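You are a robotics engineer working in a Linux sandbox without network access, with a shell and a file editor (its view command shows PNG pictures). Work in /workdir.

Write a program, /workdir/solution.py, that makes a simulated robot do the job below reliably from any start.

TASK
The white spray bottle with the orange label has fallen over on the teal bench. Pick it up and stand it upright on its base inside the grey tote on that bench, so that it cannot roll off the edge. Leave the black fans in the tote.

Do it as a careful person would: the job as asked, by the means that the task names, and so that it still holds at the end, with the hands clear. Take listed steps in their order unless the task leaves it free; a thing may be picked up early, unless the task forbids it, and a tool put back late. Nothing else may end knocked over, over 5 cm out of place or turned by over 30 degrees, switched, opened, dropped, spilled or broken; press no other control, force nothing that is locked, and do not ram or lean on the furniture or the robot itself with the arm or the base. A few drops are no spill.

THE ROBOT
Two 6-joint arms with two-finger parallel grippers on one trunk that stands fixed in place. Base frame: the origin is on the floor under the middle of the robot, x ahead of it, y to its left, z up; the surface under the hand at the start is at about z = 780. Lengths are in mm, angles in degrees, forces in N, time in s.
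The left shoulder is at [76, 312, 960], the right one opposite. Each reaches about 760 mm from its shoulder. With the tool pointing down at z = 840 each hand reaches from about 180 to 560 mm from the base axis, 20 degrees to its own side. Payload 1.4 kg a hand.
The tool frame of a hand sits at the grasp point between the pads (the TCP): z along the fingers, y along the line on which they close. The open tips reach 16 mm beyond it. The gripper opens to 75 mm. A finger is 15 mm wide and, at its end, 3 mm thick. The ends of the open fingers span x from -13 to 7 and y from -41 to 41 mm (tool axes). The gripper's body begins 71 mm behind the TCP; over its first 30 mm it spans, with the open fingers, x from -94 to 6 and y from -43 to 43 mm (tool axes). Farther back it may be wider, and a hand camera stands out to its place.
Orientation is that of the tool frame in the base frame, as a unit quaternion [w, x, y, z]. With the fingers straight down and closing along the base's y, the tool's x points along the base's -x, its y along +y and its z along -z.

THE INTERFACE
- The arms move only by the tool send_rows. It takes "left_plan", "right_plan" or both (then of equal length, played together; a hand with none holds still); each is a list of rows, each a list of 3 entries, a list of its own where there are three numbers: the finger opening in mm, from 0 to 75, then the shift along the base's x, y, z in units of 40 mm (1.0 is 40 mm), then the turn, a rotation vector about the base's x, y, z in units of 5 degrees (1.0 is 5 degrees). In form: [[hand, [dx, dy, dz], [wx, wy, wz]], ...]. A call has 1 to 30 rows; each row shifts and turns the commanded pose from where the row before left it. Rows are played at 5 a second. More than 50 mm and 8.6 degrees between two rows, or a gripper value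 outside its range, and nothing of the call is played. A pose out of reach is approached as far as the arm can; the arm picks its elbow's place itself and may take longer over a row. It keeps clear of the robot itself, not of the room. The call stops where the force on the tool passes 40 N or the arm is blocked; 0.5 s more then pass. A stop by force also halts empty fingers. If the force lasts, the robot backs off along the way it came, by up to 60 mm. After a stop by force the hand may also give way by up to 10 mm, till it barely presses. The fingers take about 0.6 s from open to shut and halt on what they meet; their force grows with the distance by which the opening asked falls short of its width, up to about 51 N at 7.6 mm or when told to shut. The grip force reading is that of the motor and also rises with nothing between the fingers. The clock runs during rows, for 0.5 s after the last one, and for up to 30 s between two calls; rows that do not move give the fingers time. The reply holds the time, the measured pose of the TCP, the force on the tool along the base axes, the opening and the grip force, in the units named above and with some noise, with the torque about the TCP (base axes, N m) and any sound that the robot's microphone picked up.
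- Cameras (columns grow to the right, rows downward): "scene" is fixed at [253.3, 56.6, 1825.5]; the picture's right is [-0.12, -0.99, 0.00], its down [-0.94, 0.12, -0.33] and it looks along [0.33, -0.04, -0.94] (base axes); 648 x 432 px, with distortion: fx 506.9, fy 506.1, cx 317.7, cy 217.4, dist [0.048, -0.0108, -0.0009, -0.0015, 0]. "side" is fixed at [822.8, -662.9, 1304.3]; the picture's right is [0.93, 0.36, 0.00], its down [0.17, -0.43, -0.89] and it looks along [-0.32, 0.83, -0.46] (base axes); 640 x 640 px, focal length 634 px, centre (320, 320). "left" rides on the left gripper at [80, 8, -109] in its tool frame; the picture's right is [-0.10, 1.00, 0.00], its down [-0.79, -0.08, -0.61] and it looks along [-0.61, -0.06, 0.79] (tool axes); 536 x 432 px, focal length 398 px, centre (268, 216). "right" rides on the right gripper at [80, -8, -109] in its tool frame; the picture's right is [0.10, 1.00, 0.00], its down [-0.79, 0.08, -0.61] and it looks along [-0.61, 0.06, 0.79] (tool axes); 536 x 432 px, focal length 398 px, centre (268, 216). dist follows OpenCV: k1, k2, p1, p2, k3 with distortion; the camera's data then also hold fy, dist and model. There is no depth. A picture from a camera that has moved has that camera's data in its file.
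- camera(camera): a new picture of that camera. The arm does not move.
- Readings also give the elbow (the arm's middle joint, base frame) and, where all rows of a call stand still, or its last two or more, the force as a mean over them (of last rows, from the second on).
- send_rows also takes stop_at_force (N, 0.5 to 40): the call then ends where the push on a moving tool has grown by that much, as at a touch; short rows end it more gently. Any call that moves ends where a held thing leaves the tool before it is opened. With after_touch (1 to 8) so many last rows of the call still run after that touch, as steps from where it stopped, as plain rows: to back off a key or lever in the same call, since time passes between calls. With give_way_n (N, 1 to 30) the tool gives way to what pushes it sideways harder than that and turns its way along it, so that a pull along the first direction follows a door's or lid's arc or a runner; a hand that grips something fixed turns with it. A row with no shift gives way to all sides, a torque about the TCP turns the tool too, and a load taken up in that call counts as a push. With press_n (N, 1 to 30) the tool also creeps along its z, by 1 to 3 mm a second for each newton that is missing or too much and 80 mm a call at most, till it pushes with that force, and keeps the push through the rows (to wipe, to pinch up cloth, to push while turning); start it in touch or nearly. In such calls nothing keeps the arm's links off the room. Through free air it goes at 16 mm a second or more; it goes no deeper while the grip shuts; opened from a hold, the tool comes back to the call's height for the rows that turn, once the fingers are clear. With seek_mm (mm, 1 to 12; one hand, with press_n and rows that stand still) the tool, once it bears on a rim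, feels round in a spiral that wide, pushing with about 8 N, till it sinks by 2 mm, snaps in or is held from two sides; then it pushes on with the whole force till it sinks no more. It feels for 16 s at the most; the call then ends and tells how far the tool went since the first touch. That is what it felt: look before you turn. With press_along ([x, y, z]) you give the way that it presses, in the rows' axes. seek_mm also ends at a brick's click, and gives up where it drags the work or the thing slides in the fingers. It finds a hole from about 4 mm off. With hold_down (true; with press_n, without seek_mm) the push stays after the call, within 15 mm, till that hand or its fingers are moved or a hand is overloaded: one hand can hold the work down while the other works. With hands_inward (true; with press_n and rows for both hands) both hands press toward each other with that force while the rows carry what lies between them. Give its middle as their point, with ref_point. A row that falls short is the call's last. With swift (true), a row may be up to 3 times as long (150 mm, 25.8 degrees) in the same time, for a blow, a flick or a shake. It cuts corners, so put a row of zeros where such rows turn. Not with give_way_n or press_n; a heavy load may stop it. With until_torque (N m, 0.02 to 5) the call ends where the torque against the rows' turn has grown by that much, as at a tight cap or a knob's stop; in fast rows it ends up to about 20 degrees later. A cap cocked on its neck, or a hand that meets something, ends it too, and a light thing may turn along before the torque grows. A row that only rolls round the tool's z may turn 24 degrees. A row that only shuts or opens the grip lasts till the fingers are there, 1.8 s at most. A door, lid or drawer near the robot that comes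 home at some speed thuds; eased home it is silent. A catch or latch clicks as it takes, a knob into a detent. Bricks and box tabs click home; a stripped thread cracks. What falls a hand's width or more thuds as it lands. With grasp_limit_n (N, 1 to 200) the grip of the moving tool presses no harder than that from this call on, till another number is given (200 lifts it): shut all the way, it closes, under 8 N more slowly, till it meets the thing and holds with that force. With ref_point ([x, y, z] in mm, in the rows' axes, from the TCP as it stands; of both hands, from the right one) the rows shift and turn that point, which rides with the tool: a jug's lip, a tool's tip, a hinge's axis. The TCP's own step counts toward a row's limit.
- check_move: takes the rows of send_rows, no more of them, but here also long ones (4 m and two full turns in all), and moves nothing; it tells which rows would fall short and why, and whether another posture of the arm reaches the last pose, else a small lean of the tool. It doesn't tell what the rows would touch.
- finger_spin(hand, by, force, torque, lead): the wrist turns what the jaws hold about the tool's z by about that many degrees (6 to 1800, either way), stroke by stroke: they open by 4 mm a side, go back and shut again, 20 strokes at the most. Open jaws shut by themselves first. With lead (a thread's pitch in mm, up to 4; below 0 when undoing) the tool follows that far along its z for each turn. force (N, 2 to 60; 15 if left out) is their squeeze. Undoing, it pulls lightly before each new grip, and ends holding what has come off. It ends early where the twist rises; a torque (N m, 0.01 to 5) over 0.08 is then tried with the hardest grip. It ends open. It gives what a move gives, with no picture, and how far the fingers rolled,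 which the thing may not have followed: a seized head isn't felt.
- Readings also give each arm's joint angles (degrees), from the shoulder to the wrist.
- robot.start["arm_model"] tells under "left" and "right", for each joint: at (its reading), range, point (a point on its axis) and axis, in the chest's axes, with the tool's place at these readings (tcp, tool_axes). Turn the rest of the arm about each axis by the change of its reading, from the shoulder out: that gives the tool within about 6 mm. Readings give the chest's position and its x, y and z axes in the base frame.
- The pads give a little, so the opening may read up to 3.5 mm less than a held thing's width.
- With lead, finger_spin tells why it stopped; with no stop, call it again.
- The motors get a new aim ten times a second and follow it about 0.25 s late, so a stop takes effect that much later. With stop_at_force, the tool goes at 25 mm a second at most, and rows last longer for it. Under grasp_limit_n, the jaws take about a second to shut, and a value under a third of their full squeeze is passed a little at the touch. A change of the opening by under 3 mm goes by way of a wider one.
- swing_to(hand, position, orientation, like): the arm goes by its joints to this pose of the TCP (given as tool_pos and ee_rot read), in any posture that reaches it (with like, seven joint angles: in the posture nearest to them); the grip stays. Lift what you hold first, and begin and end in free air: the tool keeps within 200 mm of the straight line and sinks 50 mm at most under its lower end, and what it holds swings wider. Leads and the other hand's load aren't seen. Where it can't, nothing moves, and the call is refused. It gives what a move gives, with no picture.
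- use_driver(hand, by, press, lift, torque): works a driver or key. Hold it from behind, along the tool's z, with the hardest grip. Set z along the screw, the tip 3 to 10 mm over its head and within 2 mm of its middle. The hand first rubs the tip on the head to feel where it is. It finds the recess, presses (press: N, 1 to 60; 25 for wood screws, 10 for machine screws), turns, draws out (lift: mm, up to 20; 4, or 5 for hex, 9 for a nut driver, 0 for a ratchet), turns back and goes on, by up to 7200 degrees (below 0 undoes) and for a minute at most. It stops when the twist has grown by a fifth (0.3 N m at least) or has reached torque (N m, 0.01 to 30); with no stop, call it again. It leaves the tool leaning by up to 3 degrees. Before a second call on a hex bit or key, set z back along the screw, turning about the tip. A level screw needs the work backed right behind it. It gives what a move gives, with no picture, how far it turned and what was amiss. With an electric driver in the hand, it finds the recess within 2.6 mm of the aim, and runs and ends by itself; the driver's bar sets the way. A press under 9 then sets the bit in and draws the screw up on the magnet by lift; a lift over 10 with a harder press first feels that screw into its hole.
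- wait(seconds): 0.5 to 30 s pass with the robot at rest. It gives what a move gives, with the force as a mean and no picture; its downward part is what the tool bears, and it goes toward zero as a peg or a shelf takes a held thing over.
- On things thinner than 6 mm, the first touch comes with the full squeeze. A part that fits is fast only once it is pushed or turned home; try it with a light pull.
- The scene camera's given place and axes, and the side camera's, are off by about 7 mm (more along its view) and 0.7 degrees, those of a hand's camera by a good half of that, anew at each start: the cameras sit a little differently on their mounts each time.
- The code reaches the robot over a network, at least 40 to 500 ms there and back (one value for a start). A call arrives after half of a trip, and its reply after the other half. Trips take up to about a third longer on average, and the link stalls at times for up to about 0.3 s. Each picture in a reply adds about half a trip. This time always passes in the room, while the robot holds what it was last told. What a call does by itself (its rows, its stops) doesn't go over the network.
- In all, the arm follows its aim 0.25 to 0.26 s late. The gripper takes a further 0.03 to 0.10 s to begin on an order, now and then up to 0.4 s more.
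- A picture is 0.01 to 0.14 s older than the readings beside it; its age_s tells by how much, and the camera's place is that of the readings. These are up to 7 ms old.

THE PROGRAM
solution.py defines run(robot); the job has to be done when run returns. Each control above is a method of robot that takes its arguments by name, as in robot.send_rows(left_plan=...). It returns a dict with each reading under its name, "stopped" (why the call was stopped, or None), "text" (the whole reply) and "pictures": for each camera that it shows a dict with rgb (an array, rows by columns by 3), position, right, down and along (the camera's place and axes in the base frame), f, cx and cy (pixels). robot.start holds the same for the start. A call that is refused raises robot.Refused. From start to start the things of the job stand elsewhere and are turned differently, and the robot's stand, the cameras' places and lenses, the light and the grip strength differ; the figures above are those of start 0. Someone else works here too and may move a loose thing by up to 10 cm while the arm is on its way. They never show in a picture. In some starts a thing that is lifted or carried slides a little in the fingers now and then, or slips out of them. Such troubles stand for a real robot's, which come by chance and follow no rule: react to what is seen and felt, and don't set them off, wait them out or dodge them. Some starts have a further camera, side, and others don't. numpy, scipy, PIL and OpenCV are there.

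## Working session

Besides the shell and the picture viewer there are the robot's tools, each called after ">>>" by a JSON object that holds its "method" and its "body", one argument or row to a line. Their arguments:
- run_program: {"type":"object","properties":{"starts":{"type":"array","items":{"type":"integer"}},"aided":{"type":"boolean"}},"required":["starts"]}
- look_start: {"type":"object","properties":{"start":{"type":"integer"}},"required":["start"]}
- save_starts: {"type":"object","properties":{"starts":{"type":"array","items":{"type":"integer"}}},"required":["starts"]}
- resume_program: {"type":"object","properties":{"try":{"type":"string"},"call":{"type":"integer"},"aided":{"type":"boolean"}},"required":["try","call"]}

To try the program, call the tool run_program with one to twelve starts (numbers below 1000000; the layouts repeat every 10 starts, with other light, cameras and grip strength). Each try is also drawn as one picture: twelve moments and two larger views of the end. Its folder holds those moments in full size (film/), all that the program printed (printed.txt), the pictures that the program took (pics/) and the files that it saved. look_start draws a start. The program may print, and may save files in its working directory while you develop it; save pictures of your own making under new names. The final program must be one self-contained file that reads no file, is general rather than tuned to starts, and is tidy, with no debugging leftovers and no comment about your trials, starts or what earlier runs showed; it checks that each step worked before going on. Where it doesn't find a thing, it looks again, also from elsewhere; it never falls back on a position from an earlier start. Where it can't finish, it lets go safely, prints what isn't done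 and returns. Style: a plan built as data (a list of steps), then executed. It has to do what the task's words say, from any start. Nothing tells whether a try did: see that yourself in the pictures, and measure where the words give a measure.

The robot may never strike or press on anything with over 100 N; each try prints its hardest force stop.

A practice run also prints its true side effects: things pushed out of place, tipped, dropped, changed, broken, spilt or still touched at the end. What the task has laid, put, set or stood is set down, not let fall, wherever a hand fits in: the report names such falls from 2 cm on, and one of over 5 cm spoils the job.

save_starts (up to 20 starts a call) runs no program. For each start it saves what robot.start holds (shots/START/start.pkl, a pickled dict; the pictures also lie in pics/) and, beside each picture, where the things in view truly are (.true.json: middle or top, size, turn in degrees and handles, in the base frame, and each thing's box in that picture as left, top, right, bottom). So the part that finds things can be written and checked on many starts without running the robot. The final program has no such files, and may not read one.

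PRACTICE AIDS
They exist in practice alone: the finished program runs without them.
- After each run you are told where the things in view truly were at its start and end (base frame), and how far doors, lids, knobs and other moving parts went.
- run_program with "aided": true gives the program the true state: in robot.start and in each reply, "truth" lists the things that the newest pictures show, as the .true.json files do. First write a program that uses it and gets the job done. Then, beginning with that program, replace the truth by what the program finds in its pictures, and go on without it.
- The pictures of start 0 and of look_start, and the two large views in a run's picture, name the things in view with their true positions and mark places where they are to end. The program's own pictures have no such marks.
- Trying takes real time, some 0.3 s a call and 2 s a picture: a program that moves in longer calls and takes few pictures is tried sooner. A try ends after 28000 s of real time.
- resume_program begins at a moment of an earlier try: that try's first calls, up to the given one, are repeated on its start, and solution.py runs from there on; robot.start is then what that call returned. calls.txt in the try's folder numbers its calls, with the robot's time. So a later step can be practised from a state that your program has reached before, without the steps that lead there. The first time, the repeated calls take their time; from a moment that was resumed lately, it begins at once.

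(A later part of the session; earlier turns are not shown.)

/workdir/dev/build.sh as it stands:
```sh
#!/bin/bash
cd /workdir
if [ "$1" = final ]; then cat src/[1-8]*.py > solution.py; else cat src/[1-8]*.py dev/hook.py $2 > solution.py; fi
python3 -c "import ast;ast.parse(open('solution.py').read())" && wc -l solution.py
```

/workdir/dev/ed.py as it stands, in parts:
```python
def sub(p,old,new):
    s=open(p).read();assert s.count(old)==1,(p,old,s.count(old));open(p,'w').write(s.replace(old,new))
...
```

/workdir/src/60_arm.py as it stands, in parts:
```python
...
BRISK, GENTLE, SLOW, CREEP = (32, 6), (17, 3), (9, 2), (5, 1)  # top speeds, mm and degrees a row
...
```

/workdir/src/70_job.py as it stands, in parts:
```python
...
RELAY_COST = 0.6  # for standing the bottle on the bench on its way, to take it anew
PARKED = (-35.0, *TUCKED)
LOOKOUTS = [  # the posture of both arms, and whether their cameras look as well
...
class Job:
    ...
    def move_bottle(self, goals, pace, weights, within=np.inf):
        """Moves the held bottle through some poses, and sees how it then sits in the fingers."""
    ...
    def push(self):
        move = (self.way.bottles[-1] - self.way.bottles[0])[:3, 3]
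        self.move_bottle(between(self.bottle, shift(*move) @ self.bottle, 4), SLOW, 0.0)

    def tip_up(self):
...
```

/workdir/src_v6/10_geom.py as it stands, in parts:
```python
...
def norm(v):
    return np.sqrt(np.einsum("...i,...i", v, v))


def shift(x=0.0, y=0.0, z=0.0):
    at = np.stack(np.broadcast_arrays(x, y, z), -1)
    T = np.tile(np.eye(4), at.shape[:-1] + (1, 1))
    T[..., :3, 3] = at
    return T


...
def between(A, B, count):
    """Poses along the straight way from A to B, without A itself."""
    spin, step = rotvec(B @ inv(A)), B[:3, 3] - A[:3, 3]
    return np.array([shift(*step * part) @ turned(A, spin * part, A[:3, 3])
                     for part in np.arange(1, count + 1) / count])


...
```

```bash
cd /workdir; cat dev/x_drop.py dev/hook.py; tail -5 runs/047_start411/calls.txt; cat runs/047_start411/printed.txt; tail -5 runs/047_start86/calls.txt; dev/build.sh dev
```

```text
_lower=Job.lower;DROPPED=[]
def lower(j):
    if not DROPPED:
        DROPPED.append(1);rng=np.random.default_rng()
        over,spot=j.way.bottles[-2:]
        part=rng.uniform(0,0.5);goal=between(over,spot,100)[int(part*100)]
        try: j.arm.through(np.concatenate([between(j.bottle,over,4),goal[None]])@j.grasp,(24,5),WEIGHT)
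        except Setback: pass
        v=rng.normal(0,0.12,3)*[1,1,0]
        j.robot.send_rows(**{j.arm.hand+'_plan':[[0,v.tolist(),[0,0,0]]]*2+[[34,v.tolist(),[0,0,0]]]*3})
        j.arm.aim=None;j.arm.fingers(0);j.arm.trail=[(j.arm.q,0.0)];j.bottle=goal
        raise Setback(f'FORCED DROP {part:.2f}')
    _lower(j)
Job.lower=lower

# ======== DEV HOOK ========
import pickle,time as _time
np.set_printoptions(suppress=True,linewidth=220,precision=1)
import builtins
_LINES=[]
def print(*a):
    line=' '.join(map(str,a));_LINES.append(line)
    if line.startswith(('Setback','Done','Not','While')): builtins.print(line[:200])
CALLS=[];LOG=[];MOVES=[];TRUTH_STEPS=True
def _truthT(T):
    b=[t for t in T if t['name']=='spray bottle'];t=[t for t in T if 'trigger' in t['name']]
    if not b: return None
    c=np.array(b[0]['centre'])
    if not t: return c
    t=t[0];y=-np.array(t['axis']);y/=norm(y)
    v=np.array(t['pivot'])-c;v-=y*(v@y);v/=norm(v)
    a=np.arctan2(32,113);z=v*np.cos(a)+np.cross(y,v)*np.sin(a)
    B=np.eye(4);B[:3,:3]=np.column_stack([np.cross(y,z),y,z]);B[:3,3]=c-135*z+3.5*B[:3,0];return B
def _d(B): return 'None' if B is None else f"{B[:3,3].round()} up {(B[:3,2]*57.3).round()} yaw {bearing(B[:3,0]):.0f}"
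class _Spy:
    def __init__(s,r): s._r=r;s.start=r.start;s.Refused=r.Refused;s.truth=None
    def __getattr__(s,k): return getattr(s._r,k)
    def send_rows(s,**k):
        r=s._r.send_rows(**k);CALLS.append((k,{a:b for a,b in r.items() if a not in('pictures','truth')},getattr(s,'qc',None)));return r
    def camera(s,camera):
        r=s._r.camera(camera=camera);s.truth=r.get('truth');return r
def _cmp(j,B):
    T=_truthT(j.robot.truth or [])
    if T is None or B is None: return ''
    if T.ndim==1: return f" | mid err {(apply(B,[-3.5,0,135])-T).round()}"
    return f" | err head {(apply(B,[0,0,248])-apply(T,[0,0,248])).round()} base {(B-T)[:3,3].round()} rot {rotvec(B@inv(T))} true tilt {tilt(T):.1f}"
_view=Job.view
def view(j,camera):
    v=_view(j,camera)
    LOG.append(dict(camera=camera,picture=v.lens,eye=v.eye.copy(),axes=v.axes.copy(),blockers=list(v.blockers),guess=j.bottle,truth=j.robot.truth,step=j._step if hasattr(j,'_step') else '',
        seat=j.seat if j.arm else None,tool=j.arm.tool if j.arm else None,gap=j.arm.gap if j.arm else None,room=None if j.room is None else (j.room.tote,j.room.fans)))
    return v
Job.view=view
_refind=refind_bottle
def refind_bottle(v,g,anchor,span,loose):
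    B,a=_refind(v,g,anchor,span,loose);LOG[-1].update(fit=B,share=a,span=span,loose=loose)
    H=inv(B)@JOB.arm.tool
    print(f"     sight a={a:.2f} moved {(apply(B,anchor)-apply(g,anchor))} {rotvec(B@inv(g))} tcp_b {H[:3,3]} z_b {(H[:3,2]*57.3)}{_cmp(JOB,B)}");return B,a
Job_init=Job.__init__
def init(j,r):
    global JOB;JOB=j;Job_init(j,r)
    if len(j.fixed)<2: builtins.print('NO SIDE CAMERA')
Job.__init__=init
def _wrap(name):
    f=getattr(Job,name)
    def g(j,*a,**k):
        t=_time.time()
        if name in STEPS: j._step=name
        out=f(j,*a,**k)
        if name=='look_for_both': print(f"   look {out} {j.overview} tote {None if j.room is None else (j.room.tote[:2,3].round(),round(float(bearing(j.room.tote[:3,0])),1),j.room.fans.round().tolist())} bottle {_d(j.bottle)}{_cmp(j,j.bottle)} {_time.time()-t:.0f}s")
        elif name=='observe':
            LOG[-1].update(fit=j.bottle)
            print(f"     observe {_d(j.bottle)} skew {j.arm.skew[3:]} offs {[o.round().tolist() for o in j.offsets.values()]} fans {len(j.room.fans)} tote {j.room.tote[:2,3].round()}{_cmp(j,j.bottle)}")
        elif name=='plan' and not out: pass
        elif name=='plan' and j.shove: print(f"   shove {j.shove.cost:.2f} pinched {j.shove.pinched} hold {j.shove.holds[-1][:3,3]} move {j.shove.moves[-1][:2,3]} {bearing(j.shove.moves[-1][:3,0]):.1f} {_time.time()-t:.0f}s")
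        elif name in('plan','choose_spot'):
            w=j.way;print(f"   way {w.cost:.2f} {w.chain.hand} seat {w.pinch.seat[:3,3]} az {bearing(w.pinch.seat[:3,0]):.0f} ang {w.angles[0]}->{w.angles[-1]} end {_d(w.bottles[-1])} top {w.bottles[:,2,3].max():.0f} lean {tilt(w.bottles[-2:][0]):.0f} {_time.time()-t:.0f}s")
        elif name=='close_in': print(f"     skew {j.arm.skew[3:]} offs {[o.round().tolist() for o in j.offsets.values()]} miss {(j.arm.tool-j.grasp_poses(0)[0])[:3,3]}")
        return out
    setattr(Job,name,g)
STEPS=['survey','go_to','locate','check_unmoved','close_in','pinch','lift','carry_over','lower','tip_up','steady','release','withdraw','go_to_wall','meet_wall','slide_tote','leave_wall']
for _n in ['look_for_both','observe','plan','choose_spot']+STEPS:
    if hasattr(Job,_n): _wrap(_n)
_follow=Arm.follow
def follow(a,path,pace,weights=0.0):
    try: _follow(a,path,pace,weights)
    finally:
        G=a.chain.tool(path[-1]);w=np.broadcast_to(weights,len(path))[-1]
        print(f"     move {a.hand[0]} t={a.readings['t']} n={len(path)} w={w:.1f} at {a.tool[:3,3].round()} err {(a.tool-G)[:3,3]} {rotvec(a.tool@inv(G))} dq {a.q-path[-1]} gap {a.gap}"+(f" model {a.yielded[1:5]} q {a.q.round()} lag {(path[-1]-a.skew-a.qc)[1:5]}" if w else ''))
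Arm.follow=follow
_send0=Arm.send
def send(a,shifts,turns,**k):
    if not hasattr(a,'cmd'): a.cmd=a.read_pose
    for s,t in zip(shifts,turns): a.cmd=shift(*s)@turned(a.cmd,t,a.cmd[:3,3])
    a.robot.qc=a.qc=a.chain.solve(a.cmd)[0]
    try: _send0(a,shifts,turns,**k)
    finally:
        if a.readings['stopped']: a.cmd=a.read_pose
Arm.send=send
Arm.lag=lambda a:(a.q-a.skew-a.chain.solve(a.cmd)[0])[:5]
def _wlag(a):
    q=a.q-a.skew;T=a.chain.tool(q);N=a.chain.tool(q+0.01*np.eye(6))
    J=np.hstack([(N[:,:3,3]-T[:3,3])/np.radians(0.01)/1000,rotvec(N@inv(T))/0.01])
    return (GIVE*(J@np.r_[a.readings[a.hand+'_wrist_force'],a.readings[a.hand+'_ft_torque']]))[:5]
Arm.wlag=_wlag
_fingers=Arm.fingers
def fingers(a,*p,**k):
    try: _fingers(a,*p,**k)
    finally: print(f"     fingers {p} gap {a.gap} force {a.readings[a.hand+'_grasp_force']} at {a.tool[:3,3].round()}")
Arm.fingers=fingers
_run=run
def run(robot):
    try: _run(_Spy(robot))
    finally:
        pickle.dump(LOG,open('log.pkl','wb'));pickle.dump(CALLS,open('calls.pkl','wb'));open('dev.txt','w').write('\n'.join(_LINES)+'\n')
36 137.8 s send_rows
37 142.5 s send_rows
38 142.6 s camera
39 156.5 s camera
40 170.9 s camera
Setback: the move was stopped in row 23 (left hand): the held thing left the tool; the commanded pose is now the measured one
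Setback: the move was stopped in row 14 (left hand): the held thing left the tool; the commanded pose is now the measured one
Setback: no arm has a clear way for the next move
Setback: no arm has a clear way for the next move
Setback: no arm has a clear way for the next move
Not done: the bottle was not seen to stand upright in the tote.
37 136.4 s send_rows
38 136.6 s camera
39 153.2 s send_rows
40 153.4 s camera
41 167.6 s camera
1867 solution.py
```

>>> {"method": "resume_program", "body": {
  "try": "047_start411",
  "call": 40,
  "aided": true
}}

```text
start 411: the program ran to its end; ended at 636 s after 159 calls; force stops 0; side effects: none; picture: runs/048_start411/film.png
truly, at the start (base frame, mm): spray bottle middle [340.0, 204.0, 833.0], turned -78.0 degrees; grey fan tote 3 top [730.0, 43.0, 784.0], turned 0.0 degrees; spare fan middle [787.0, 45.0, 793.0], turned 45.0 degrees; spray bottle trigger middle [249.0, 207.0, 799.0], turned to -0.0 degrees (shut 0.0, open 20.0)
truly, at the end (base frame, mm): spray bottle middle [677.0, -23.0, 919.0], turned 75.0 degrees; grey fan tote 3 top [730.0, 43.0, 784.0], turned 0.0 degrees; spare fan middle [787.0, 45.0, 793.0], turned 45.0 degrees
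truly, parts that move: spray bottle trigger turns from 0 (shut) to 20 (open) degrees: -0 at the start, -0 to -0 on the way, -0 at the end
NO SIDE CAMERA
Setback: the move was stopped in row 22 (right hand): the held thing left the tool; the commanded pose is now the measured one
Setback: the move was stopped in row 19 (right hand): the arm was blocked; the commanded pose is now the measured one
While backing off: the move was stopped in row 7 (right hand): the held thing left the tool; the commanded pose is now the measured one
Setback: the move was stopped in row 10 (right hand): the held thing left the tool; the commanded pose is now the measured one
Done: the bottle stands upright in the tote.
```

>>> {"method": "resume_program", "body": {
  "try": "047_start86",
  "call": 41,
  "aided": true
}}

```text
start 86: the program ran to its end; ended at 593 s after 136 calls; force stops 0; side effects: none; picture: runs/049_start86/film.png
truly, at the start (base frame, mm): spray bottle middle [397.0, 199.0, 833.0], turned -77.0 degrees; grey fan tote 3 top [780.0, 153.0, 784.0], turned 0.0 degrees; spare fan middle [837.0, 155.0, 793.0], turned 45.0 degrees; spray bottle trigger middle [305.0, 202.0, 799.0], turned to -0.0 degrees (shut 0.0, open 20.0)
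truly, at the end (base frame, mm): spray bottle middle [717.0, 184.0, 919.0], turned 30.0 degrees; grey fan tote 3 top [780.0, 153.0, 784.0], turned 0.0 degrees; spare fan middle [837.0, 155.0, 793.0], turned 45.0 degrees
truly, parts that move: spray bottle trigger turns from 0 (shut) to 20 (open) degrees: -0 at the start, -0 to -0 on the way, -0 at the end
NO SIDE CAMERA
Setback: the move was stopped in row 15 (left hand): the held thing left the tool; the commanded pose is now the measured one
Done: the bottle stands upright in the tote.
```

```bash
cd /workdir; grep -v "^     move\|fingers" runs/048_start411/dev.txt | cut -c1-200 | grep -v "sight\|observe" | head -120; echo; grep -v "^     " runs/049_start86/dev.txt | cut -c1-200
```

```text
   look True scene tote (array([716.,  53.]), 0.7, [[777.0, 52.0], [787.0, 170.0], [787.0, -67.0]]) bottle [435. 156. 810.] up [-57.  -8.   0.] yaw -82 | mid err [-18.   5.   2.] 14s
   look True scene tote (array([716.,  53.]), 0.7, [[777.0, 52.0], [787.0, 170.0], [787.0, -67.0]]) bottle [435. 156. 810.] up [-57.  -8.   0.] yaw -82 | mid err [-18.   5.   2.] 21s
   way 4.27 left seat [  0.   0. 198.] az 90 ang 270.0->270.0 end [495. 165. 810.] up [-57.  -8.   0.] yaw -82 top 810 lean 90 4s
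Step: go near the bottle
Step: check that nothing has moved
Step: look at the bottle closely
Step: close in on it
     skew [3.1 3.6 1.3] offs [[11.0, 16.0, -4.0]] miss [0.1 1.  0.7]
Step: pinch it lightly
Step: push it to where there is more room
Step: let go of it
Step: take the hand away
   look True scene tote (array([716.,  53.]), 0.7, [[777.0, 52.0], [787.0, 170.0], [787.0, -67.0]]) bottle [458. 162. 809.] up [-57.  -5.   0.] yaw -85 | mid err [-17.   7.   3.] 15s
   way 4.57 left seat [  0.   0. 198.] az 90 ang 270.0->270.0 end [518. 167. 809.] up [-57.  -5.   0.] yaw -85 top 809 lean 90 4s
Step: go near the bottle
Step: check that nothing has moved
Step: look at the bottle closely
Step: close in on it
     skew [1.  1.4 1.4] offs [[15.0, 3.0, -4.0]] miss [-1.3  1.   0. ]
Step: pinch it lightly
Step: push it to where there is more room
Step: let go of it
Step: take the hand away
   look True scene tote (array([716.,  53.]), 0.7, [[777.0, 52.0], [787.0, 170.0], [787.0, -67.0]]) bottle [480. 162. 809.] up [-57.  -2.   0.] yaw -88 | mid err [-18.   7.   3.] 14s
   way 5.19 left seat [  0.   0. 198.] az 75 ang 257.5->237.5 end [396. 182. 780.] up [-0.  0. 57.] yaw 32 top 809 lean 6 2s
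Step: go near the bottle
Step: check that nothing has moved
Step: look at the bottle closely
Step: close in on it
     skew [1.2 1.2 1. ] offs [[15.0, 4.0, -3.0]] miss [-0.2  1.4  0.8]
Step: pinch it lightly
Step: tip it up
Step: check that it stands
Step: let go of it
Step: take the hand away
   look True scene tote (array([716.,  53.]), 0.7, [[777.0, 52.0], [787.0, 170.0], [787.0, -67.0]]) bottle [416. 228. 780.] up [-0.  0. 57.] yaw 44 | err head [-19.   7.  -0.] base [-20.   6.  -0.] ro
   way 1.04 right seat [ -2.   0. 247.] az 0 ang 90.0->90.0 end [653. -46. 784.] up [ 0.  0. 57.] yaw 61 top 940 lean 0 5s
Step: go near the bottle
Step: check that nothing has moved
Step: look at the bottle closely
Step: close in on it
     skew [ 4.7 -1.3  0.8] offs [[2.0, -0.0, 11.0]] miss [-1.  -0.4 -1.4]
Step: pinch it firmly
Step: lift it
Setback: the move was stopped in row 22 (right hand): the held thing left the tool; the commanded pose is now the measured one
   look True scene tote (array([716.,  53.]), 0.7, [[777.0, 52.0], [787.0, 170.0], [787.0, -67.0]]) bottle [410. 218. 780.] up [-0.  0. 57.] yaw 75 | err head [-18.   6.  -0.] base [-18.   6.  -0.] ro
   way 1.15 right seat [ -2.   0. 249.] az 0 ang 90.0->90.0 end [652.  50. 784.] up [ 0.  0. 57.] yaw 76 top 945 lean 10 3s
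Step: go near the bottle
Step: check that nothing has moved
Step: look at the bottle closely
Step: close in on it
     skew [ 3.9 -1.5  1.3] offs [[-2.0, 5.0, 14.0]] miss [-1.6  0.9 -0.7]
Step: pinch it firmly
Step: lift it
Setback: the move was stopped in row 19 (right hand): the arm was blocked; the commanded pose is now the measured one
While backing off: the move was stopped in row 7 (right hand): the held thing left the tool; the commanded pose is now the measured one
   look True scene tote (array([716.,  53.]), 0.7, [[777.0, 52.0], [787.0, 170.0], [787.0, -67.0]]) bottle [391. 196. 780.] up [-0.  0. 57.] yaw 102 | err head [-18.   6.  -0.] base [-18.   5.  -0.] r
   way 1.91 right seat [ -2.   0. 247.] az 0 ang 80.0->80.0 end [669. -46. 784.] up [ 0.  0. 57.] yaw 76 top 943 lean 6 1s
Step: go near the bottle
Step: check that nothing has moved
Step: look at the bottle closely
Step: close in on it
     skew [ 5.  -2.4  1. ] offs [[-3.0, 1.0, 10.0]] miss [-1.1 -0.2 -0.7]
Step: pinch it firmly
Step: lift it
Setback: the move was stopped in row 10 (right hand): the held thing left the tool; the commanded pose is now the measured one
   look True scene tote (array([716.,  53.]), 0.7, [[777.0, 52.0], [787.0, 170.0], [787.0, -67.0]]) bottle [386. 190. 780.] up [-0.  0. 57.] yaw 110 | err head [-18.   6.   0.] base [-18.   6.   0.] r
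   way 2.40 right seat [ -2.   0. 249.] az 0 ang 90.0->90.0 end [652.   2. 784.] up [ 0.  0. 57.] yaw 76 top 943 lean 6 43s
Step: go near the bottle
Step: check that nothing has moved
Step: look at the bottle closely
Step: close in on it
     skew [ 4.1 -1.8  1.9] offs [[-5.0, 3.0, 12.0]] miss [-0.5  0.6 -1.1]
Step: pinch it firmly
Step: lift it
Step: check the grip
Step: choose its spot
   way 1.49 right seat [ -2.   0. 249.] az 0 ang 90.0->90.0 end [649.  -7. 784.] up [ 0.  0. 57.] yaw 76 top 950 lean 6 0s
Step: carry it over the spot
Step: lower it
Step: check that it stands
Step: let go of it
Step: take the hand away
   look True scene tote (array([716.,  53.]), 0.6, [[774.0, 50.0], [785.0, 170.0], [787.0, -70.0]]) bottle [665. -13. 784.] up [ 0. -0. 57.] yaw 76 | mid err [-13.   7.   0.] 9s
Done: the bottle stands upright in the tote.

   look True scene tote (array([780., 145.]), 0.4, [[838.0, 147.0], [848.0, 27.0], [850.0, 261.0]]) bottle [435. 127. 812.] up [-57.   7.  -2.] yaw -97 | err head [ 5. -7. -2.] base [ 5. -6.  3.] rot 
   look True scene tote (array([780., 145.]), 0.4, [[838.0, 147.0], [848.0, 27.0], [853.0, 261.0]]) bottle [435. 127. 812.] up [-57.   7.  -2.] yaw -97 | err head [ 5. -7. -2.] base [ 5. -6.  3.] rot 
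   way 5.88 left seat [  0.   0. 198.] az 90 ang 270.0->270.0 end [495. 120. 812.] up [-57.   7.  -2.] yaw -97 top 812 lean 92 7s
Step: go near the bottle
Step: check that nothing has moved
Step: look at the bottle closely
Step: close in on it
Step: pinch it lightly
Step: push it to where there is more room
Step: let go of it
Step: take the hand away
   look True scene tote (array([780., 145.]), 0.4, [[838.0, 147.0], [848.0, 27.0], [850.0, 261.0]]) bottle [453. 123. 812.] up [-57.   8.  -2.] yaw -98 | err head [ 4. -6. -3.] base [ 4. -6.  2.] rot 
   way 5.04 left seat [  0.   0. 198.] az 90 ang 270.0->270.0 end [513. 115. 812.] up [-57.   8.  -2.] yaw -98 top 812 lean 92 6s
Step: go near the bottle
Step: check that nothing has moved
Step: look at the bottle closely
Step: close in on it
Step: pinch it lightly
Step: push it to where there is more room
Step: let go of it
Step: take the hand away
   look True scene tote (array([780., 145.]), 0.4, [[838.0, 147.0], [848.0, 27.0], [853.0, 261.0]]) bottle [474. 121. 812.] up [-57.   9.  -2.] yaw -99 | err head [ 5. -6. -4.] base [ 4. -6.  3.] rot 
   way 5.15 left seat [  0.   0. 198.] az 90 ang 270.0->270.0 end [534. 112. 812.] up [-57.   9.  -2.] yaw -99 top 812 lean 92 4s
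Step: go near the bottle
Step: check that nothing has moved
Step: look at the bottle closely
Step: close in on it
Step: pinch it lightly
Step: push it to where there is more room
Step: let go of it
Step: take the hand away
   look True scene tote (array([780., 145.]), 0.4, [[838.0, 147.0], [848.0, 27.0], [850.0, 261.0]]) bottle [488. 120. 812.] up [-56.  10.  -2.] yaw -100 | err head [ 4. -6. -2.] base [ 4. -5.  3.] rot
   way 4.06 left seat [  0.   0. 198.] az 90 ang 265.0->225.0 end [383. 171. 780.] up [-0.  0. 57.] yaw 23 top 812 lean 6 6s
Step: go near the bottle
Step: check that nothing has moved
Step: look at the bottle closely
Step: close in on it
Step: pinch it lightly
Step: tip it up
Setback: the move was stopped in row 15 (left hand): the held thing left the tool; the commanded pose is now the measured one
   look True scene tote (array([780., 145.]), 0.4, [[838.0, 147.0], [848.0, 27.0], [853.0, 261.0]]) bottle [484. 123. 812.] up [-57.  -1.  -2.] yaw -89 | mid err [ 4. -6.  0.] 18s
   way 3.81 left seat [  0.   0. 198.] az 90 ang 267.5->227.5 end [386. 153. 780.] up [ 0. -0. 57.] yaw 4 top 812 lean 6 7s
Step: go near the bottle
Step: check that nothing has moved
Step: look at the bottle closely
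Step: close in on it
Step: pinch it lightly
Step: tip it up
Step: check that it stands
Step: let go of it
Step: take the hand away
   look True scene tote (array([780., 145.]), 0.4, [[838.0, 147.0], [848.0, 27.0], [853.0, 261.0]]) bottle [388. 166. 780.] up [-0. -0. 57.] yaw 13 | err head [ 3. -6. -0.] base [ 2. -6. -0.] rot [-0.
   way 1.60 left seat [ -2.   0. 247.] az 0 ang 90.0->90.0 end [724. 175. 784.] up [ 0.  0. 57.] yaw 30 top 943 lean 6 2s
Step: go near the bottle
Step: check that nothing has moved
Step: look at the bottle closely
Step: close in on it
Step: pinch it firmly
Step: lift it
Step: check the grip
Step: choose its spot
   way 0.79 left seat [ -2.   0. 247.] az 0 ang 90.0->90.0 end [711. 177. 784.] up [ 0.  0. 57.] yaw 30 top 943 lean 6 0s
Step: carry it over the spot
Step: lower it
Step: check that it stands
Step: let go of it
Step: take the hand away
   look True scene tote (array([780., 145.]), 0.4, [[838.0, 147.0], [848.0, 27.0], [853.0, 261.0]]) bottle [721. 180. 784.] up [ 0. -0. 57.] yaw 29 | mid err [ 1. -6.  0.] 9s
Done: the bottle stands upright in the tote.
```

View /workdir/runs/048_start411/film.png

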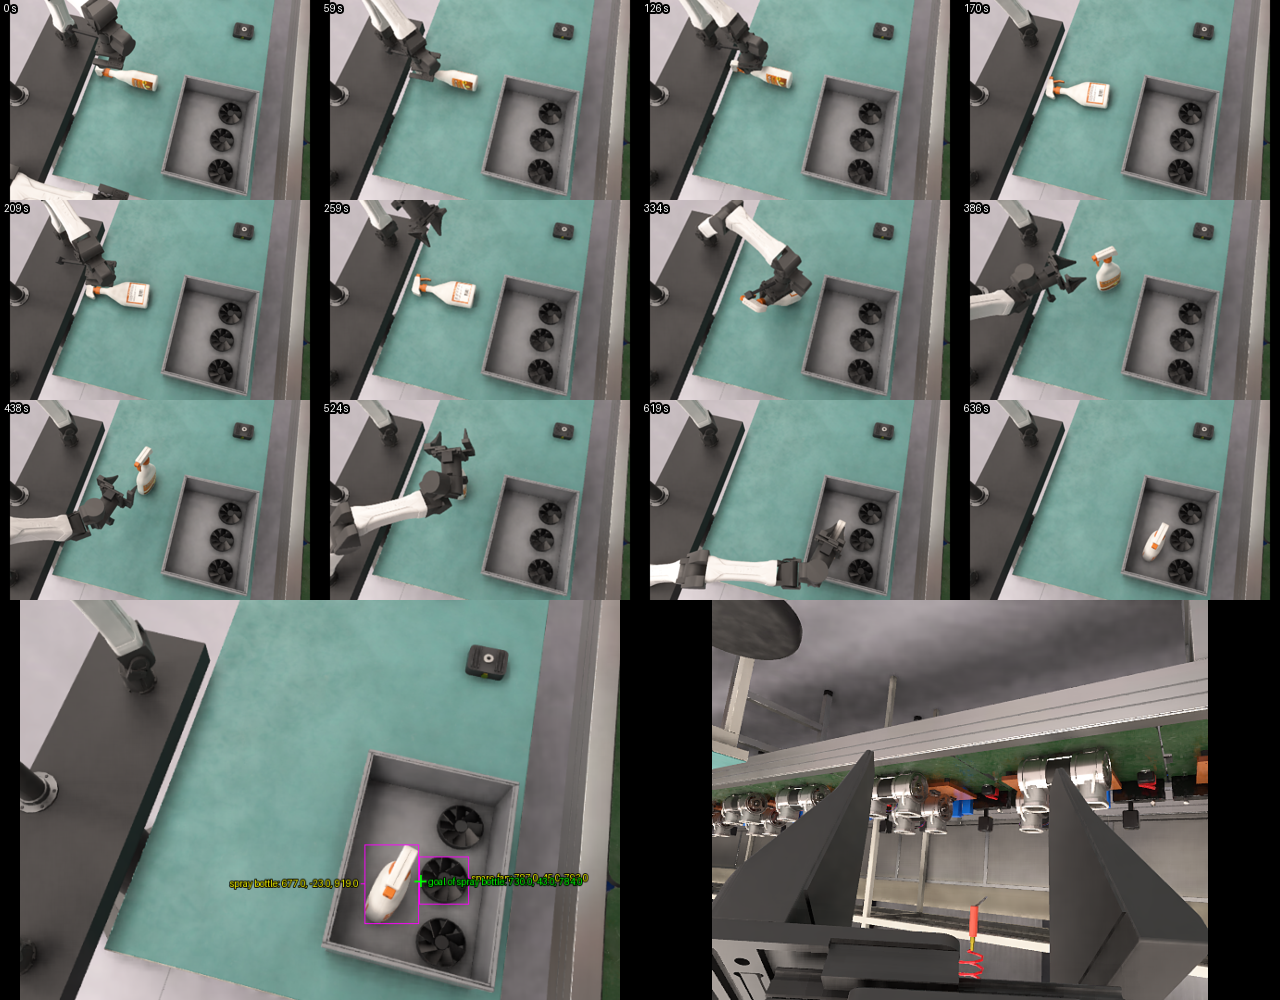

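```bash
cd /workdir; grep -h -A3 -B3 "Step: push" runs/048_start411/dev.txt runs/049_start86/dev.txt | cut -c1-220; grep -A6 "Step: lift it" runs/048_start411/dev.txt | cut -c1-250;  grep -B2 -A6 "Step: tip it" runs/048_start411/dev.txt runs/049_start86/dev.txt -h| cut -c1-250
```

```text
Step: pinch it lightly
     fingers (0, 20.0) gap 30.4 force 17.1 at [251. 145. 815.]
     sight a=0.86 moved [-0.7  3.5  1. ] [-1.1 -1.1 -2.4] tcp_b [  4.2   7.3 196.7] z_b [ -0.8 -57.3   0.4] | err head [-7. 18.  1.] base [-8. 21.  2.] rot [4.  0.1 0.8] true tilt 90.4
Step: push it to where there is more room
     move l t=226.0 n=4 w=0.0 at [275. 155. 818.] err [-35.6   2.1   2.7] [ 0.4  7.8 -1. ] dq [ 1.1  0.2  1.2  5.7 -3.2 -0.1] gap 30.4
     sight a=0.85 moved [-0.1  0.4 -2.4] [ 0.8 -6.1 -0.7] tcp_b [  4.4   9.6 195.9] z_b [ -0.4 -56.9   6.6] | err head [-6. 18.  3.] base [-6. 21. -3.] rot [4.1 1.7 0.7] true tilt 90.5
Step: let go of it
--
Step: pinch it lightly
     fingers (0, 20.0) gap 30.0 force 16.5 at [273. 147. 811.]
     sight a=0.94 moved [-0.6  2.8  0.9] [-0.4 -1.2 -2.1] tcp_b [  4.4   4.3 199.7] z_b [  1.5 -57.3   1.6] | err head [-3.  6. -0.] base [-3. 12.  2.] rot [ 1.1 -0.4  1.3] true tilt 90.5
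Step: push it to where there is more room
     move l t=276.9 n=4 w=0.0 at [298. 154. 814.] err [-35.5   2.1   2.3] [ 0.5  7.5 -1. ] dq [ 1.   0.   1.5  5.6 -2.6 -0.1] gap 30.4
     sight a=0.91 moved [-0.3 -0.6 -2.6] [ 0.3 -6.6  0.3] tcp_b [  3.8   7.1 198.8] z_b [  1.6 -56.7   8.2] | err head [-1.  8.  0.] base [-2. 11. -1.] rot [1.4 0.4 0.6] true tilt 90.6
Step: let go of it
--
Step: pinch it lightly
     fingers (0, 20.0) gap 30.3 force 19.3 at [227. 141. 815.]
     sight a=0.85 moved [-0.5 -3.7  1.7] [ 1.8 -2.2  0.2] tcp_b [ -1.4   5.6 195. ] z_b [  2.1 -57.2   1.4] | err head [-10. -15.  -0.] base [-11. -17.  14.] rot [-2.5 -3.  -0.7] true tilt 90.9
Step: push it to where there is more room
     move l t=231.2 n=4 w=0.0 at [249. 144. 816.] err [-38.1  10.3   0.6] [ 1.7  8.5 -0.6] dq [ 0.6  0.3  1.6  6.3 -3.1  0. ] gap 30.3
     sight a=0.92 moved [-0.2  0.3 -4. ] [ 0.1 -6.3  0.3] tcp_b [ -1.4   9.2 194. ] z_b [  2.9 -56.7   7.6] | err head [ -7. -12.  -0.] base [ -7. -13.   3.] rot [-0.1 -0.8 -0.1] true tilt 91.0
Step: let go of it
--
Step: pinch it lightly
     fingers (0, 20.0) gap 30.2 force 19.8 at [244. 140. 813.]
     sight a=0.93 moved [0.5 0.3 0.3] [-0.9 -0.6 -0.4] tcp_b [ -0.5   5.9 198.1] z_b [ -0.9 -57.3   0.8] | err head [ -9. -17.   0.] base [ -9. -18.   9.] rot [-0.7 -1.9 -0.2] true tilt 91.0
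Step: push it to where there is more room
     move l t=295.8 n=4 w=0.0 at [268. 143. 814.] err [-34.8  11.3   0.7] [ 1.9  7.9 -0.3] dq [ 0.3  0.3  1.5  5.8 -2.7 -0.1] gap 30.0
     sight a=0.93 moved [-0.3 -0.1 -3.1] [-0.6 -6.6 -0.2] tcp_b [ -0.8   9.  197.1] z_b [ -0.5 -56.8   7.4] | err head [ -6. -14.  -2.] base [ -6. -14.   0.] rot [-0.  -0.6  0. ] true tilt 90.9
Step: let go of it
--
Step: pinch it lightly
     fingers (0, 20.0) gap 30.1 force 19.8 at [267. 141. 814.]
     sight a=0.93 moved [-0.  -0.2  0.4] [-0.3 -0.6 -0.2] tcp_b [ -0.8   7.  196.9] z_b [  0.  -57.3   0.9] | err head [ -8. -16.  -2.] base [ -9. -18.   8.] rot [-0.7 -2.2 -0.4] true tilt 90.9
Step: push it to where there is more room
     move l t=355.6 n=4 w=0.0 at [284. 145. 815.] err [-42.2  12.6   0.8] [ 2.1  8.9 -0.5] dq [ 0.6 -0.1  2.4  6.5 -2.7 -0.1] gap 30.0
     sight a=0.91 moved [-0.3  0.2 -4. ] [-0.5 -6.8 -0.2] tcp_b [ -1.   10.8 195.7] z_b [  0.7 -56.8   7.6] | err head [ -5. -14.  -2.] base [ -5. -14.  -2.] rot [ 1.  -0.1  0. ] true tilt 90.8
Step: let go of it
Step: lift it
     move r t=399.9 n=9 w=8.0 at [ 419.  220. 1137.] err [-3.8 -0.6 80.4] [10.8 -9.4 -5.9] dq [  1.6  -6.2   3.4 -11.5   7.6   0.1] gap 0.1 model [0. 0. 0. 0.] q [ 45.  35.  80. -39.  48.  -0.] lag [2.8 2.1 7.8 0.6]
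Setback: the move was stopped in row 22 (right hand): the held thing left the tool; the commanded pose is now the measured one
     fingers (75.0,) gap 75.3 force 0.1 at [ 418.  220. 1136.]
     move r t=406.7 n=8 w=0.0 at [ 410.  111. 1148.] err [-4.5 -0.6  7.2] [ 1.  -0.6 -0.3] dq [ 0.4 -1.   0.8 -1.2  0.7  0.4] gap 75.3
     move r t=416.4 n=1 w=0.0 at [ 305. -478. 1159.] err [-4.8 -3.4 11.6] [-1.3 -1.   0.5] dq [-1.2 -0.4 -2.   0.8 -0.7 -1.6] gap 75.3
   look True scene tote (array([716.,  53.]), 0.7, [[777.0, 52.0], [787.0, 170.0], [787.0, -67.0]]) bottle [410. 218. 780.] up [-0.  0. 57.] yaw 75 | err head [-18.   6.  -0.] base [-18.   6.  -0.] rot [-0.1  0.   0.7] true tilt 0.1 9s
--
Step: lift it
     move r t=452.9 n=9 w=8.0 at [ 408.  217. 1062.] err [-2.3 -0.7  0.3] [-0.2 -0.   0.3] dq [ 0.1 -0.4  0.4  0.4 -0.2 -0.3] gap 23.9 model [3.6 2.5 7.4 0. ] q [ 43.  42.  73. -24.  32.  -1.] lag [2.2 2.3 6.1 0.9]
     sight a=0.86 moved [ 0.2 -0.3 -0.6] [ 0.3 -0.   0.2] tcp_b [ -4.2  -2.4 243. ] z_b [57.3 -0.4 -1.7] | err head [-18.   7.  16.] base [-14.  14.  17.] rot [ 1.5 -1.1  0.4] true tilt 0.6
     move r t=458.2 n=8 w=8.0 at [ 417.  220. 1132.] err [  6.1   2.1 -56.2] [-7.1  7.2 -1. ] dq [-0.1  2.6  1.8  6.   0.9 -0.3] gap 23.9 model [2.6 1.8 6.  0.1] q [43. 49. 38. 15. 33. -2.] lag [1.7 2.8 6.5 0.1]
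Setback: the move was stopped in row 19 (right hand): the arm was blocked; the commanded pose is now the measured one
     move r t=461.8 n=37 w=0.0 at [ 401.  211. 1249.] err [ -3.6  -7.4 211.6] [ 5.2 -8.9 25.2] dq [ -6.7  11.9 -62.7  40.9 -32.   -0.4] gap 0.1
While backing off: the move was stopped in row 7 (right hand): the held thing left the tool; the commanded pose is now the measured one
--
Step: lift it
     move r t=517.1 n=9 w=8.0 at [ 390.  191. 1053.] err [-0.9 -2.2 -3. ] [-0.7  0.1  0.4] dq [-0.2 -0.3  0.5  0.8 -0.7 -0.5] gap 23.8 model [ 3.3  2.2  5.8 -2.9] q [ 40.  45.  82. -60.  23.  21.] lag [ 3.4  1.   5.6 -2.1]
     sight a=0.86 moved [-0.  -0.2 -0.1] [ 0.   0.1 -0.2] tcp_b [ -5.1  -2.6 241.5] z_b [56.5  0.4  9.4] | err head [-20.   6.  13.] base [-18.   5.  13.] rot [-0.1 -0.4  0.4] true tilt 0.8
     move r t=520.1 n=8 w=8.0 at [ 387.  187. 1188.] err [-3.  -6.3  3.9] [ 7.6 -7.2 -2.3] dq [ -0.   -2.1   8.6 -16.7   2.5  -0.3] gap 0.1 model [0. 0. 0. 0.] q [ 41.  38.  71. -52.  26.  21.] lag [ 2.7  2.4  5.2 -2.8]
Setback: the move was stopped in row 10 (right hand): the held thing left the tool; the commanded pose is now the measured one
     fingers (75.0,) gap 75.3 force 0.0 at [ 387.  187. 1188.]
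     move r t=526.7 n=8 w=0.0 at [ 415.   82. 1217.] err [-3.9  0.6 11.6] [ 1.6 -1.6 -0.2] dq [ 0.3 -0.7 -0.6 -0.6  0.9 -0.3] gap 75.3
--
Step: lift it
     move r t=594.0 n=9 w=8.0 at [ 381.  190. 1051.] err [-1.6  1.4 -9.4] [-0.7  0.6  0.1] dq [ 0.2  0.6  0.5  0.1  0.2 -0.3] gap 24.0 model [ 3.3  2.4  6.7 -0. ] q [ 42.  36.  85. -30.  27.  -1.] lag [2.8 1.6 6.5 0.1]
     sight a=0.83 moved [-0.3 -0.3  0.4] [-0.1  0.5 -0.1] tcp_b [ -5.6  -2.9 242.4] z_b [57.3 -0.2 -1. ] | err head [-22.   8.  15.] base [-22.  13.  15.] rot [1.2 0.  1.1] true tilt 1.3
     move r t=599.0 n=8 w=8.0 at [ 379.  185. 1193.] err [-3.5 -3.9  7.5] [ 0.3 -0.   0.4] dq [-0.2 -0.9  0.   0.3 -0.6  0.4] gap 24.0 model [ 3.3  2.4  6.7 -0. ] q [42. 34. 58. -2. 27. -0.] lag [3.4 2.1 6.6 0.7]
     sight a=0.85 moved [ 0.3 -0.6 -0.6] [-0.1  0.1 -0.1] tcp_b [ -5.   -2.8 243. ] z_b [57.3 -0.1 -0.9] | err head [-21.   4.  15.] base [-20.   8.  15.] rot [ 0.8 -0.3  0.8] true tilt 0.5
     observe [376. 194. 950.] up [-0. -1. 57.] yaw 105 skew [ 4.1 -1.8  1.9] offs [[-5.0, 3.0, 12.0]] fans 3 tote [712.  52.] | err head [-21.   4.  15.] base [-20.   8.  15.] rot [ 0.8 -0.3  0.8] true tilt 0.5
Step: check the grip
     fingers (0, 20.0) gap 30.1 force 16.5 at [296. 158. 807.]
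     sight a=0.85 moved [-0.4  4.   0.4] [ 0.2 -0.2 -1.8] tcp_b [  4.7  -0.2 198.8] z_b [-12.8 -54.7 -11.4] | err head [-3.  9.  1.] base [-3. 13. -1.] rot [1.5 0.6 1.1] true tilt 90.6
Step: tip it up
     move l t=343.1 n=15 w=0.0 at [418. 198. 981.] err [7.6 6.8 4.7] [ 1.1 -3.7  0.2] dq [-0.9 -0.1 -0.8 -1.6  0.2 -1.6] gap 30.2
     sight a=0.83 moved [-3.7 -0.3 -0.5] [4.1 0.6 8.6] tcp_b [  3.7  -0.6 199.2] z_b [-20.2 -46.5 -26.7] | err head [-4.  0. -2.] base [-13.  -4.  -3.] rot [-0.8  2.1 -1. ] true tilt 8.0
Step: check that it stands
     observe [433. 224. 781.] up [-4. -7. 57.] yaw 42 skew [-0.9  2.8  1.7] offs [[16.0, 0.0, -14.0]] fans 3 tote [731.  46.] | err head [ 1.  1. -5.] base [-3.  5. -5.] rot [ 0.8  0.9 -0.2] true tilt 8.0
     move l t=346.6 n=4 w=0.0 at [436. 228. 974.] err [-0.4  1.5 -6.3] [2.2 0.8 0.1] dq [ 0.   0.  -0.2  0.6  2.3 -0.3] gap 29.9
     sight a=0.81 moved [0.2 0.4 0.1] [-2.  -0.2  1.9] tcp_b [  3.3  -0.9 199.1] z_b [-21.1 -45.  -28.4] | err head [ 0.  3. -5.] base [-5.  5. -5.] rot [ 0.4  1.2 -0. ] true tilt 0.6
--
     fingers (0, 20.0) gap 30.2 force 17.0 at [278. 146. 810.]
     sight a=0.90 moved [-0.2 -0.8  0.5] [-0.  -0.7 -0. ] tcp_b [ -1.    2.2 199.1] z_b [  0.2 -57.2  -3.7] | err head [ -9. -15.   0.] base [-10. -15.   9.] rot [-0.7 -2.  -0.1] true tilt 90.9
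Step: tip it up
     move l t=414.6 n=15 w=0.0 at [251.  78. 865.] err [-118.1  -85.4 -117.5] [ 40.4 -26.2 -94.3] dq [ 40.1  21.3 -14.   12.2  36.3 -68.7] gap 5.7
Setback: the move was stopped in row 15 (left hand): the held thing left the tool; the commanded pose is now the measured one
     fingers (50,) gap 50.4 force 0.2 at [251.  79. 865.]
     move l t=422.2 n=8 w=0.0 at [ 251.   89. 1000.] err [-3.4  1.5  0.3] [-0.2 -0.3  0. ] dq [ 0.2 -1.1  1.1 -0.4  0.   0.2] gap 50.4
     move l t=428.0 n=1 w=0.0 at [ 311.  475. 1159.] err [ 1.7  0.5 10.7] [ 0.9 -1.5 -0.5] dq [-0.1 -0.  -1.9  0.1 -0.5 -0.4] gap 50.4
   look True scene tote (array([780., 145.]), 0.4, [[838.0, 147.0], [848.0, 27.0], [853.0, 261.0]]) bottle [484. 123. 812.] up [-57.  -1.  -2.] yaw -89 | mid err [ 4. -6.  0.] 18s
--
     fingers (0, 20.0) gap 30.4 force 18.4 at [272. 111. 808.]
     sight a=0.94 moved [-0.   0.8  0.7] [-0.4 -0.7 -0.5] tcp_b [ -0.8  -0.8 199.5] z_b [  0.4 -57.3  -1.4] | err head [ -9. -15.   0.] base [ -9. -17.  10.] rot [-0.8 -2.3 -0.4] true tilt 90.5
Step: tip it up
     move l t=487.7 n=15 w=0.0 at [378. 146. 981.] err [ 5.8 -0.1 -1.7] [ 0.4 -1.1  0.1] dq [ 0.1  0.6 -0.5 -1.3  0.4  0.2] gap 30.7
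     sight a=0.85 moved [0.4 1.9 2.7] [2.  1.6 7.3] tcp_b [ -0.6  -0.4 196.7] z_b [ -4.4 -43.4 -37.1] | err head [ -9. -10.   4.] base [-10. -17.   3.] rot [-1.7  0.5 -1. ] true tilt 4.1
Step: check that it stands
     observe [379. 161. 782.] up [ 1. -4. 57.] yaw 12 skew [ 0.2 -2.   4.2] offs [[-9.0, -4.0, -1.0]] fans 3 tote [771. 141.] | err head [-6. -9.  1.] base [ -7. -11.   0.] rot [-0.4  0.4 -0.3] true tilt 4.1
     move l t=490.9 n=4 w=0.0 at [378. 162. 976.] err [-0.8  1.5 -2.6] [0.9 0.1 0.4] dq [-0.1 -0.4  0.5 -0.4  0.9  0.5] gap 30.7
     sight a=0.88 moved [ 0.1  0.4 -0. ] [-0.4 -0.3  0.1] tcp_b [ -0.8  -0.7 196.7] z_b [ -4.7 -43.1 -37.5] | err head [ -6. -10.  -1.] base [-7. -8. -1.] rot [ 0.4  0.2 -0.3] true tilt 0.4
```

```bash
cd /workdir; python3 - <<'E'
exec(open('dev/ed.py').read())
sub('src/70_job.py','''        move = (self.way.bottles[-1] - self.way.bottles[0])[:3, 3]
        self.move_bottle(between(self.bottle, shift(*move) @ self.bottle, 4), SLOW, 0.0)
''','''        """Slides the lying bottle along, and then takes the strain off the arm."""
        move = (self.way.bottles[-1] - self.way.bottles[0])[:3, 3]
        self.move_bottle(between(self.bottle, shift(*move * (1 + PUSH_LAG / norm(move))) @ self.bottle, 4), SLOW, 0.0)
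        self.move_bottle(self.bottle[None], SLOW, 0.0)
''')
sub('src/70_job.py','''        self.move_bottle(between(self.bottle, shift(*move * (1 + PUSH_LAG / norm(move))) @ self.bottle, 4), SLOW, 0.0)
''','''        aim = shift(*move * (1 + PUSH_LAG / norm(move))) @ self.bottle
        self.move_bottle(between(self.bottle, aim, 4), SLOW, 0.0)
''')
sub('src/70_job.py','''PARKED = (''','''PUSH_LAG = 35.0  # how far the soft arm trails its aim while it pushes the bottle along
PARKED = (''')
E
dev/build.sh dev
```

```text
1871 solution.py
```

>>> {"method": "resume_program", "body": {
  "try": "047_start411",
  "call": 40,
  "aided": true
}}

```text
start 411: the program ran to its end; ended at 1758 s after 301 calls; force stops 0; side effects: none; picture: runs/050_start411/film.png
truly, at the start (base frame, mm): spray bottle middle [340.0, 204.0, 833.0], turned -78.0 degrees; grey fan tote 3 top [730.0, 43.0, 784.0], turned 0.0 degrees; spare fan middle [787.0, 45.0, 793.0], turned 45.0 degrees; spray bottle trigger middle [249.0, 207.0, 799.0], turned to -0.0 degrees (shut 0.0, open 20.0)
truly, at the end (base frame, mm): spray bottle middle [371.0, 175.0, 915.0], turned 96.0 degrees; grey fan tote 3 top [730.0, 43.0, 784.0], turned 0.0 degrees; spare fan middle [787.0, 45.0, 793.0], turned 45.0 degrees; spray bottle trigger middle [374.0, 139.0, 1005.0], turned to -0.0 degrees (shut 0.0, open 20.0)
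truly, parts that move: spray bottle trigger turns from 0 (shut) to 20 (open) degrees: -0 at the start, -0 to -0 on the way, -0 at the end
NO SIDE CAMERA
Setback: the move was stopped in row 30 (right hand): the arm was blocked; the commanded pose is now the measured one
Setback: the move was stopped in row 16 (right hand): the arm was blocked; the commanded pose is now the measured one
Setback: the move was stopped in row 20 (right hand): the held thing left the tool; the commanded pose is now the measured one
Setback: the bottle is no longer where it was
Setback: the bottle is no longer where it was
Setback: the bottle is no longer where it was
Setback: the bottle is no longer where it was
Setback: the bottle is no longer where it was
Setback: the bottle is no longer where it was
Setback: the bottle is no longer where it was
Setback: the bottle is no longer where it was
Setback: the bottle is no longer where it was
Setback: the bottle is no longer where it was
Setback: the bottle is no longer where it was
Setback: the bottle is no longer where it was
Not done: the bottle was not seen to stand upright in the tote.
```

>>> {"method": "resume_program", "body": {
  "try": "047_start86",
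  "call": 41,
  "aided": true
}}

```text
start 86: the program ran to its end; ended at 582 s after 138 calls; force stops 0; side effects: none; picture: runs/051_start86/film.png
truly, at the start (base frame, mm): spray bottle middle [397.0, 199.0, 833.0], turned -77.0 degrees; grey fan tote 3 top [780.0, 153.0, 784.0], turned 0.0 degrees; spare fan middle [837.0, 155.0, 793.0], turned 45.0 degrees; spray bottle trigger middle [305.0, 202.0, 799.0], turned to -0.0 degrees (shut 0.0, open 20.0)
truly, at the end (base frame, mm): spray bottle middle [726.0, 172.0, 919.0], turned 120.0 degrees; grey fan tote 3 top [780.0, 153.0, 784.0], turned 0.0 degrees; spare fan middle [837.0, 155.0, 793.0], turned 45.0 degrees
truly, parts that move: spray bottle trigger turns from 0 (shut) to 20 (open) degrees: -0 at the start, -0 to -0 on the way, -0 at the end
NO SIDE CAMERA
Setback: the move was stopped in row 20 (left hand): the held thing left the tool; the commanded pose is now the measured one
Setback: the move was stopped in row 19 (left hand): the held thing left the tool; the commanded pose is now the measured one
Done: the bottle stands upright in the tote.
```

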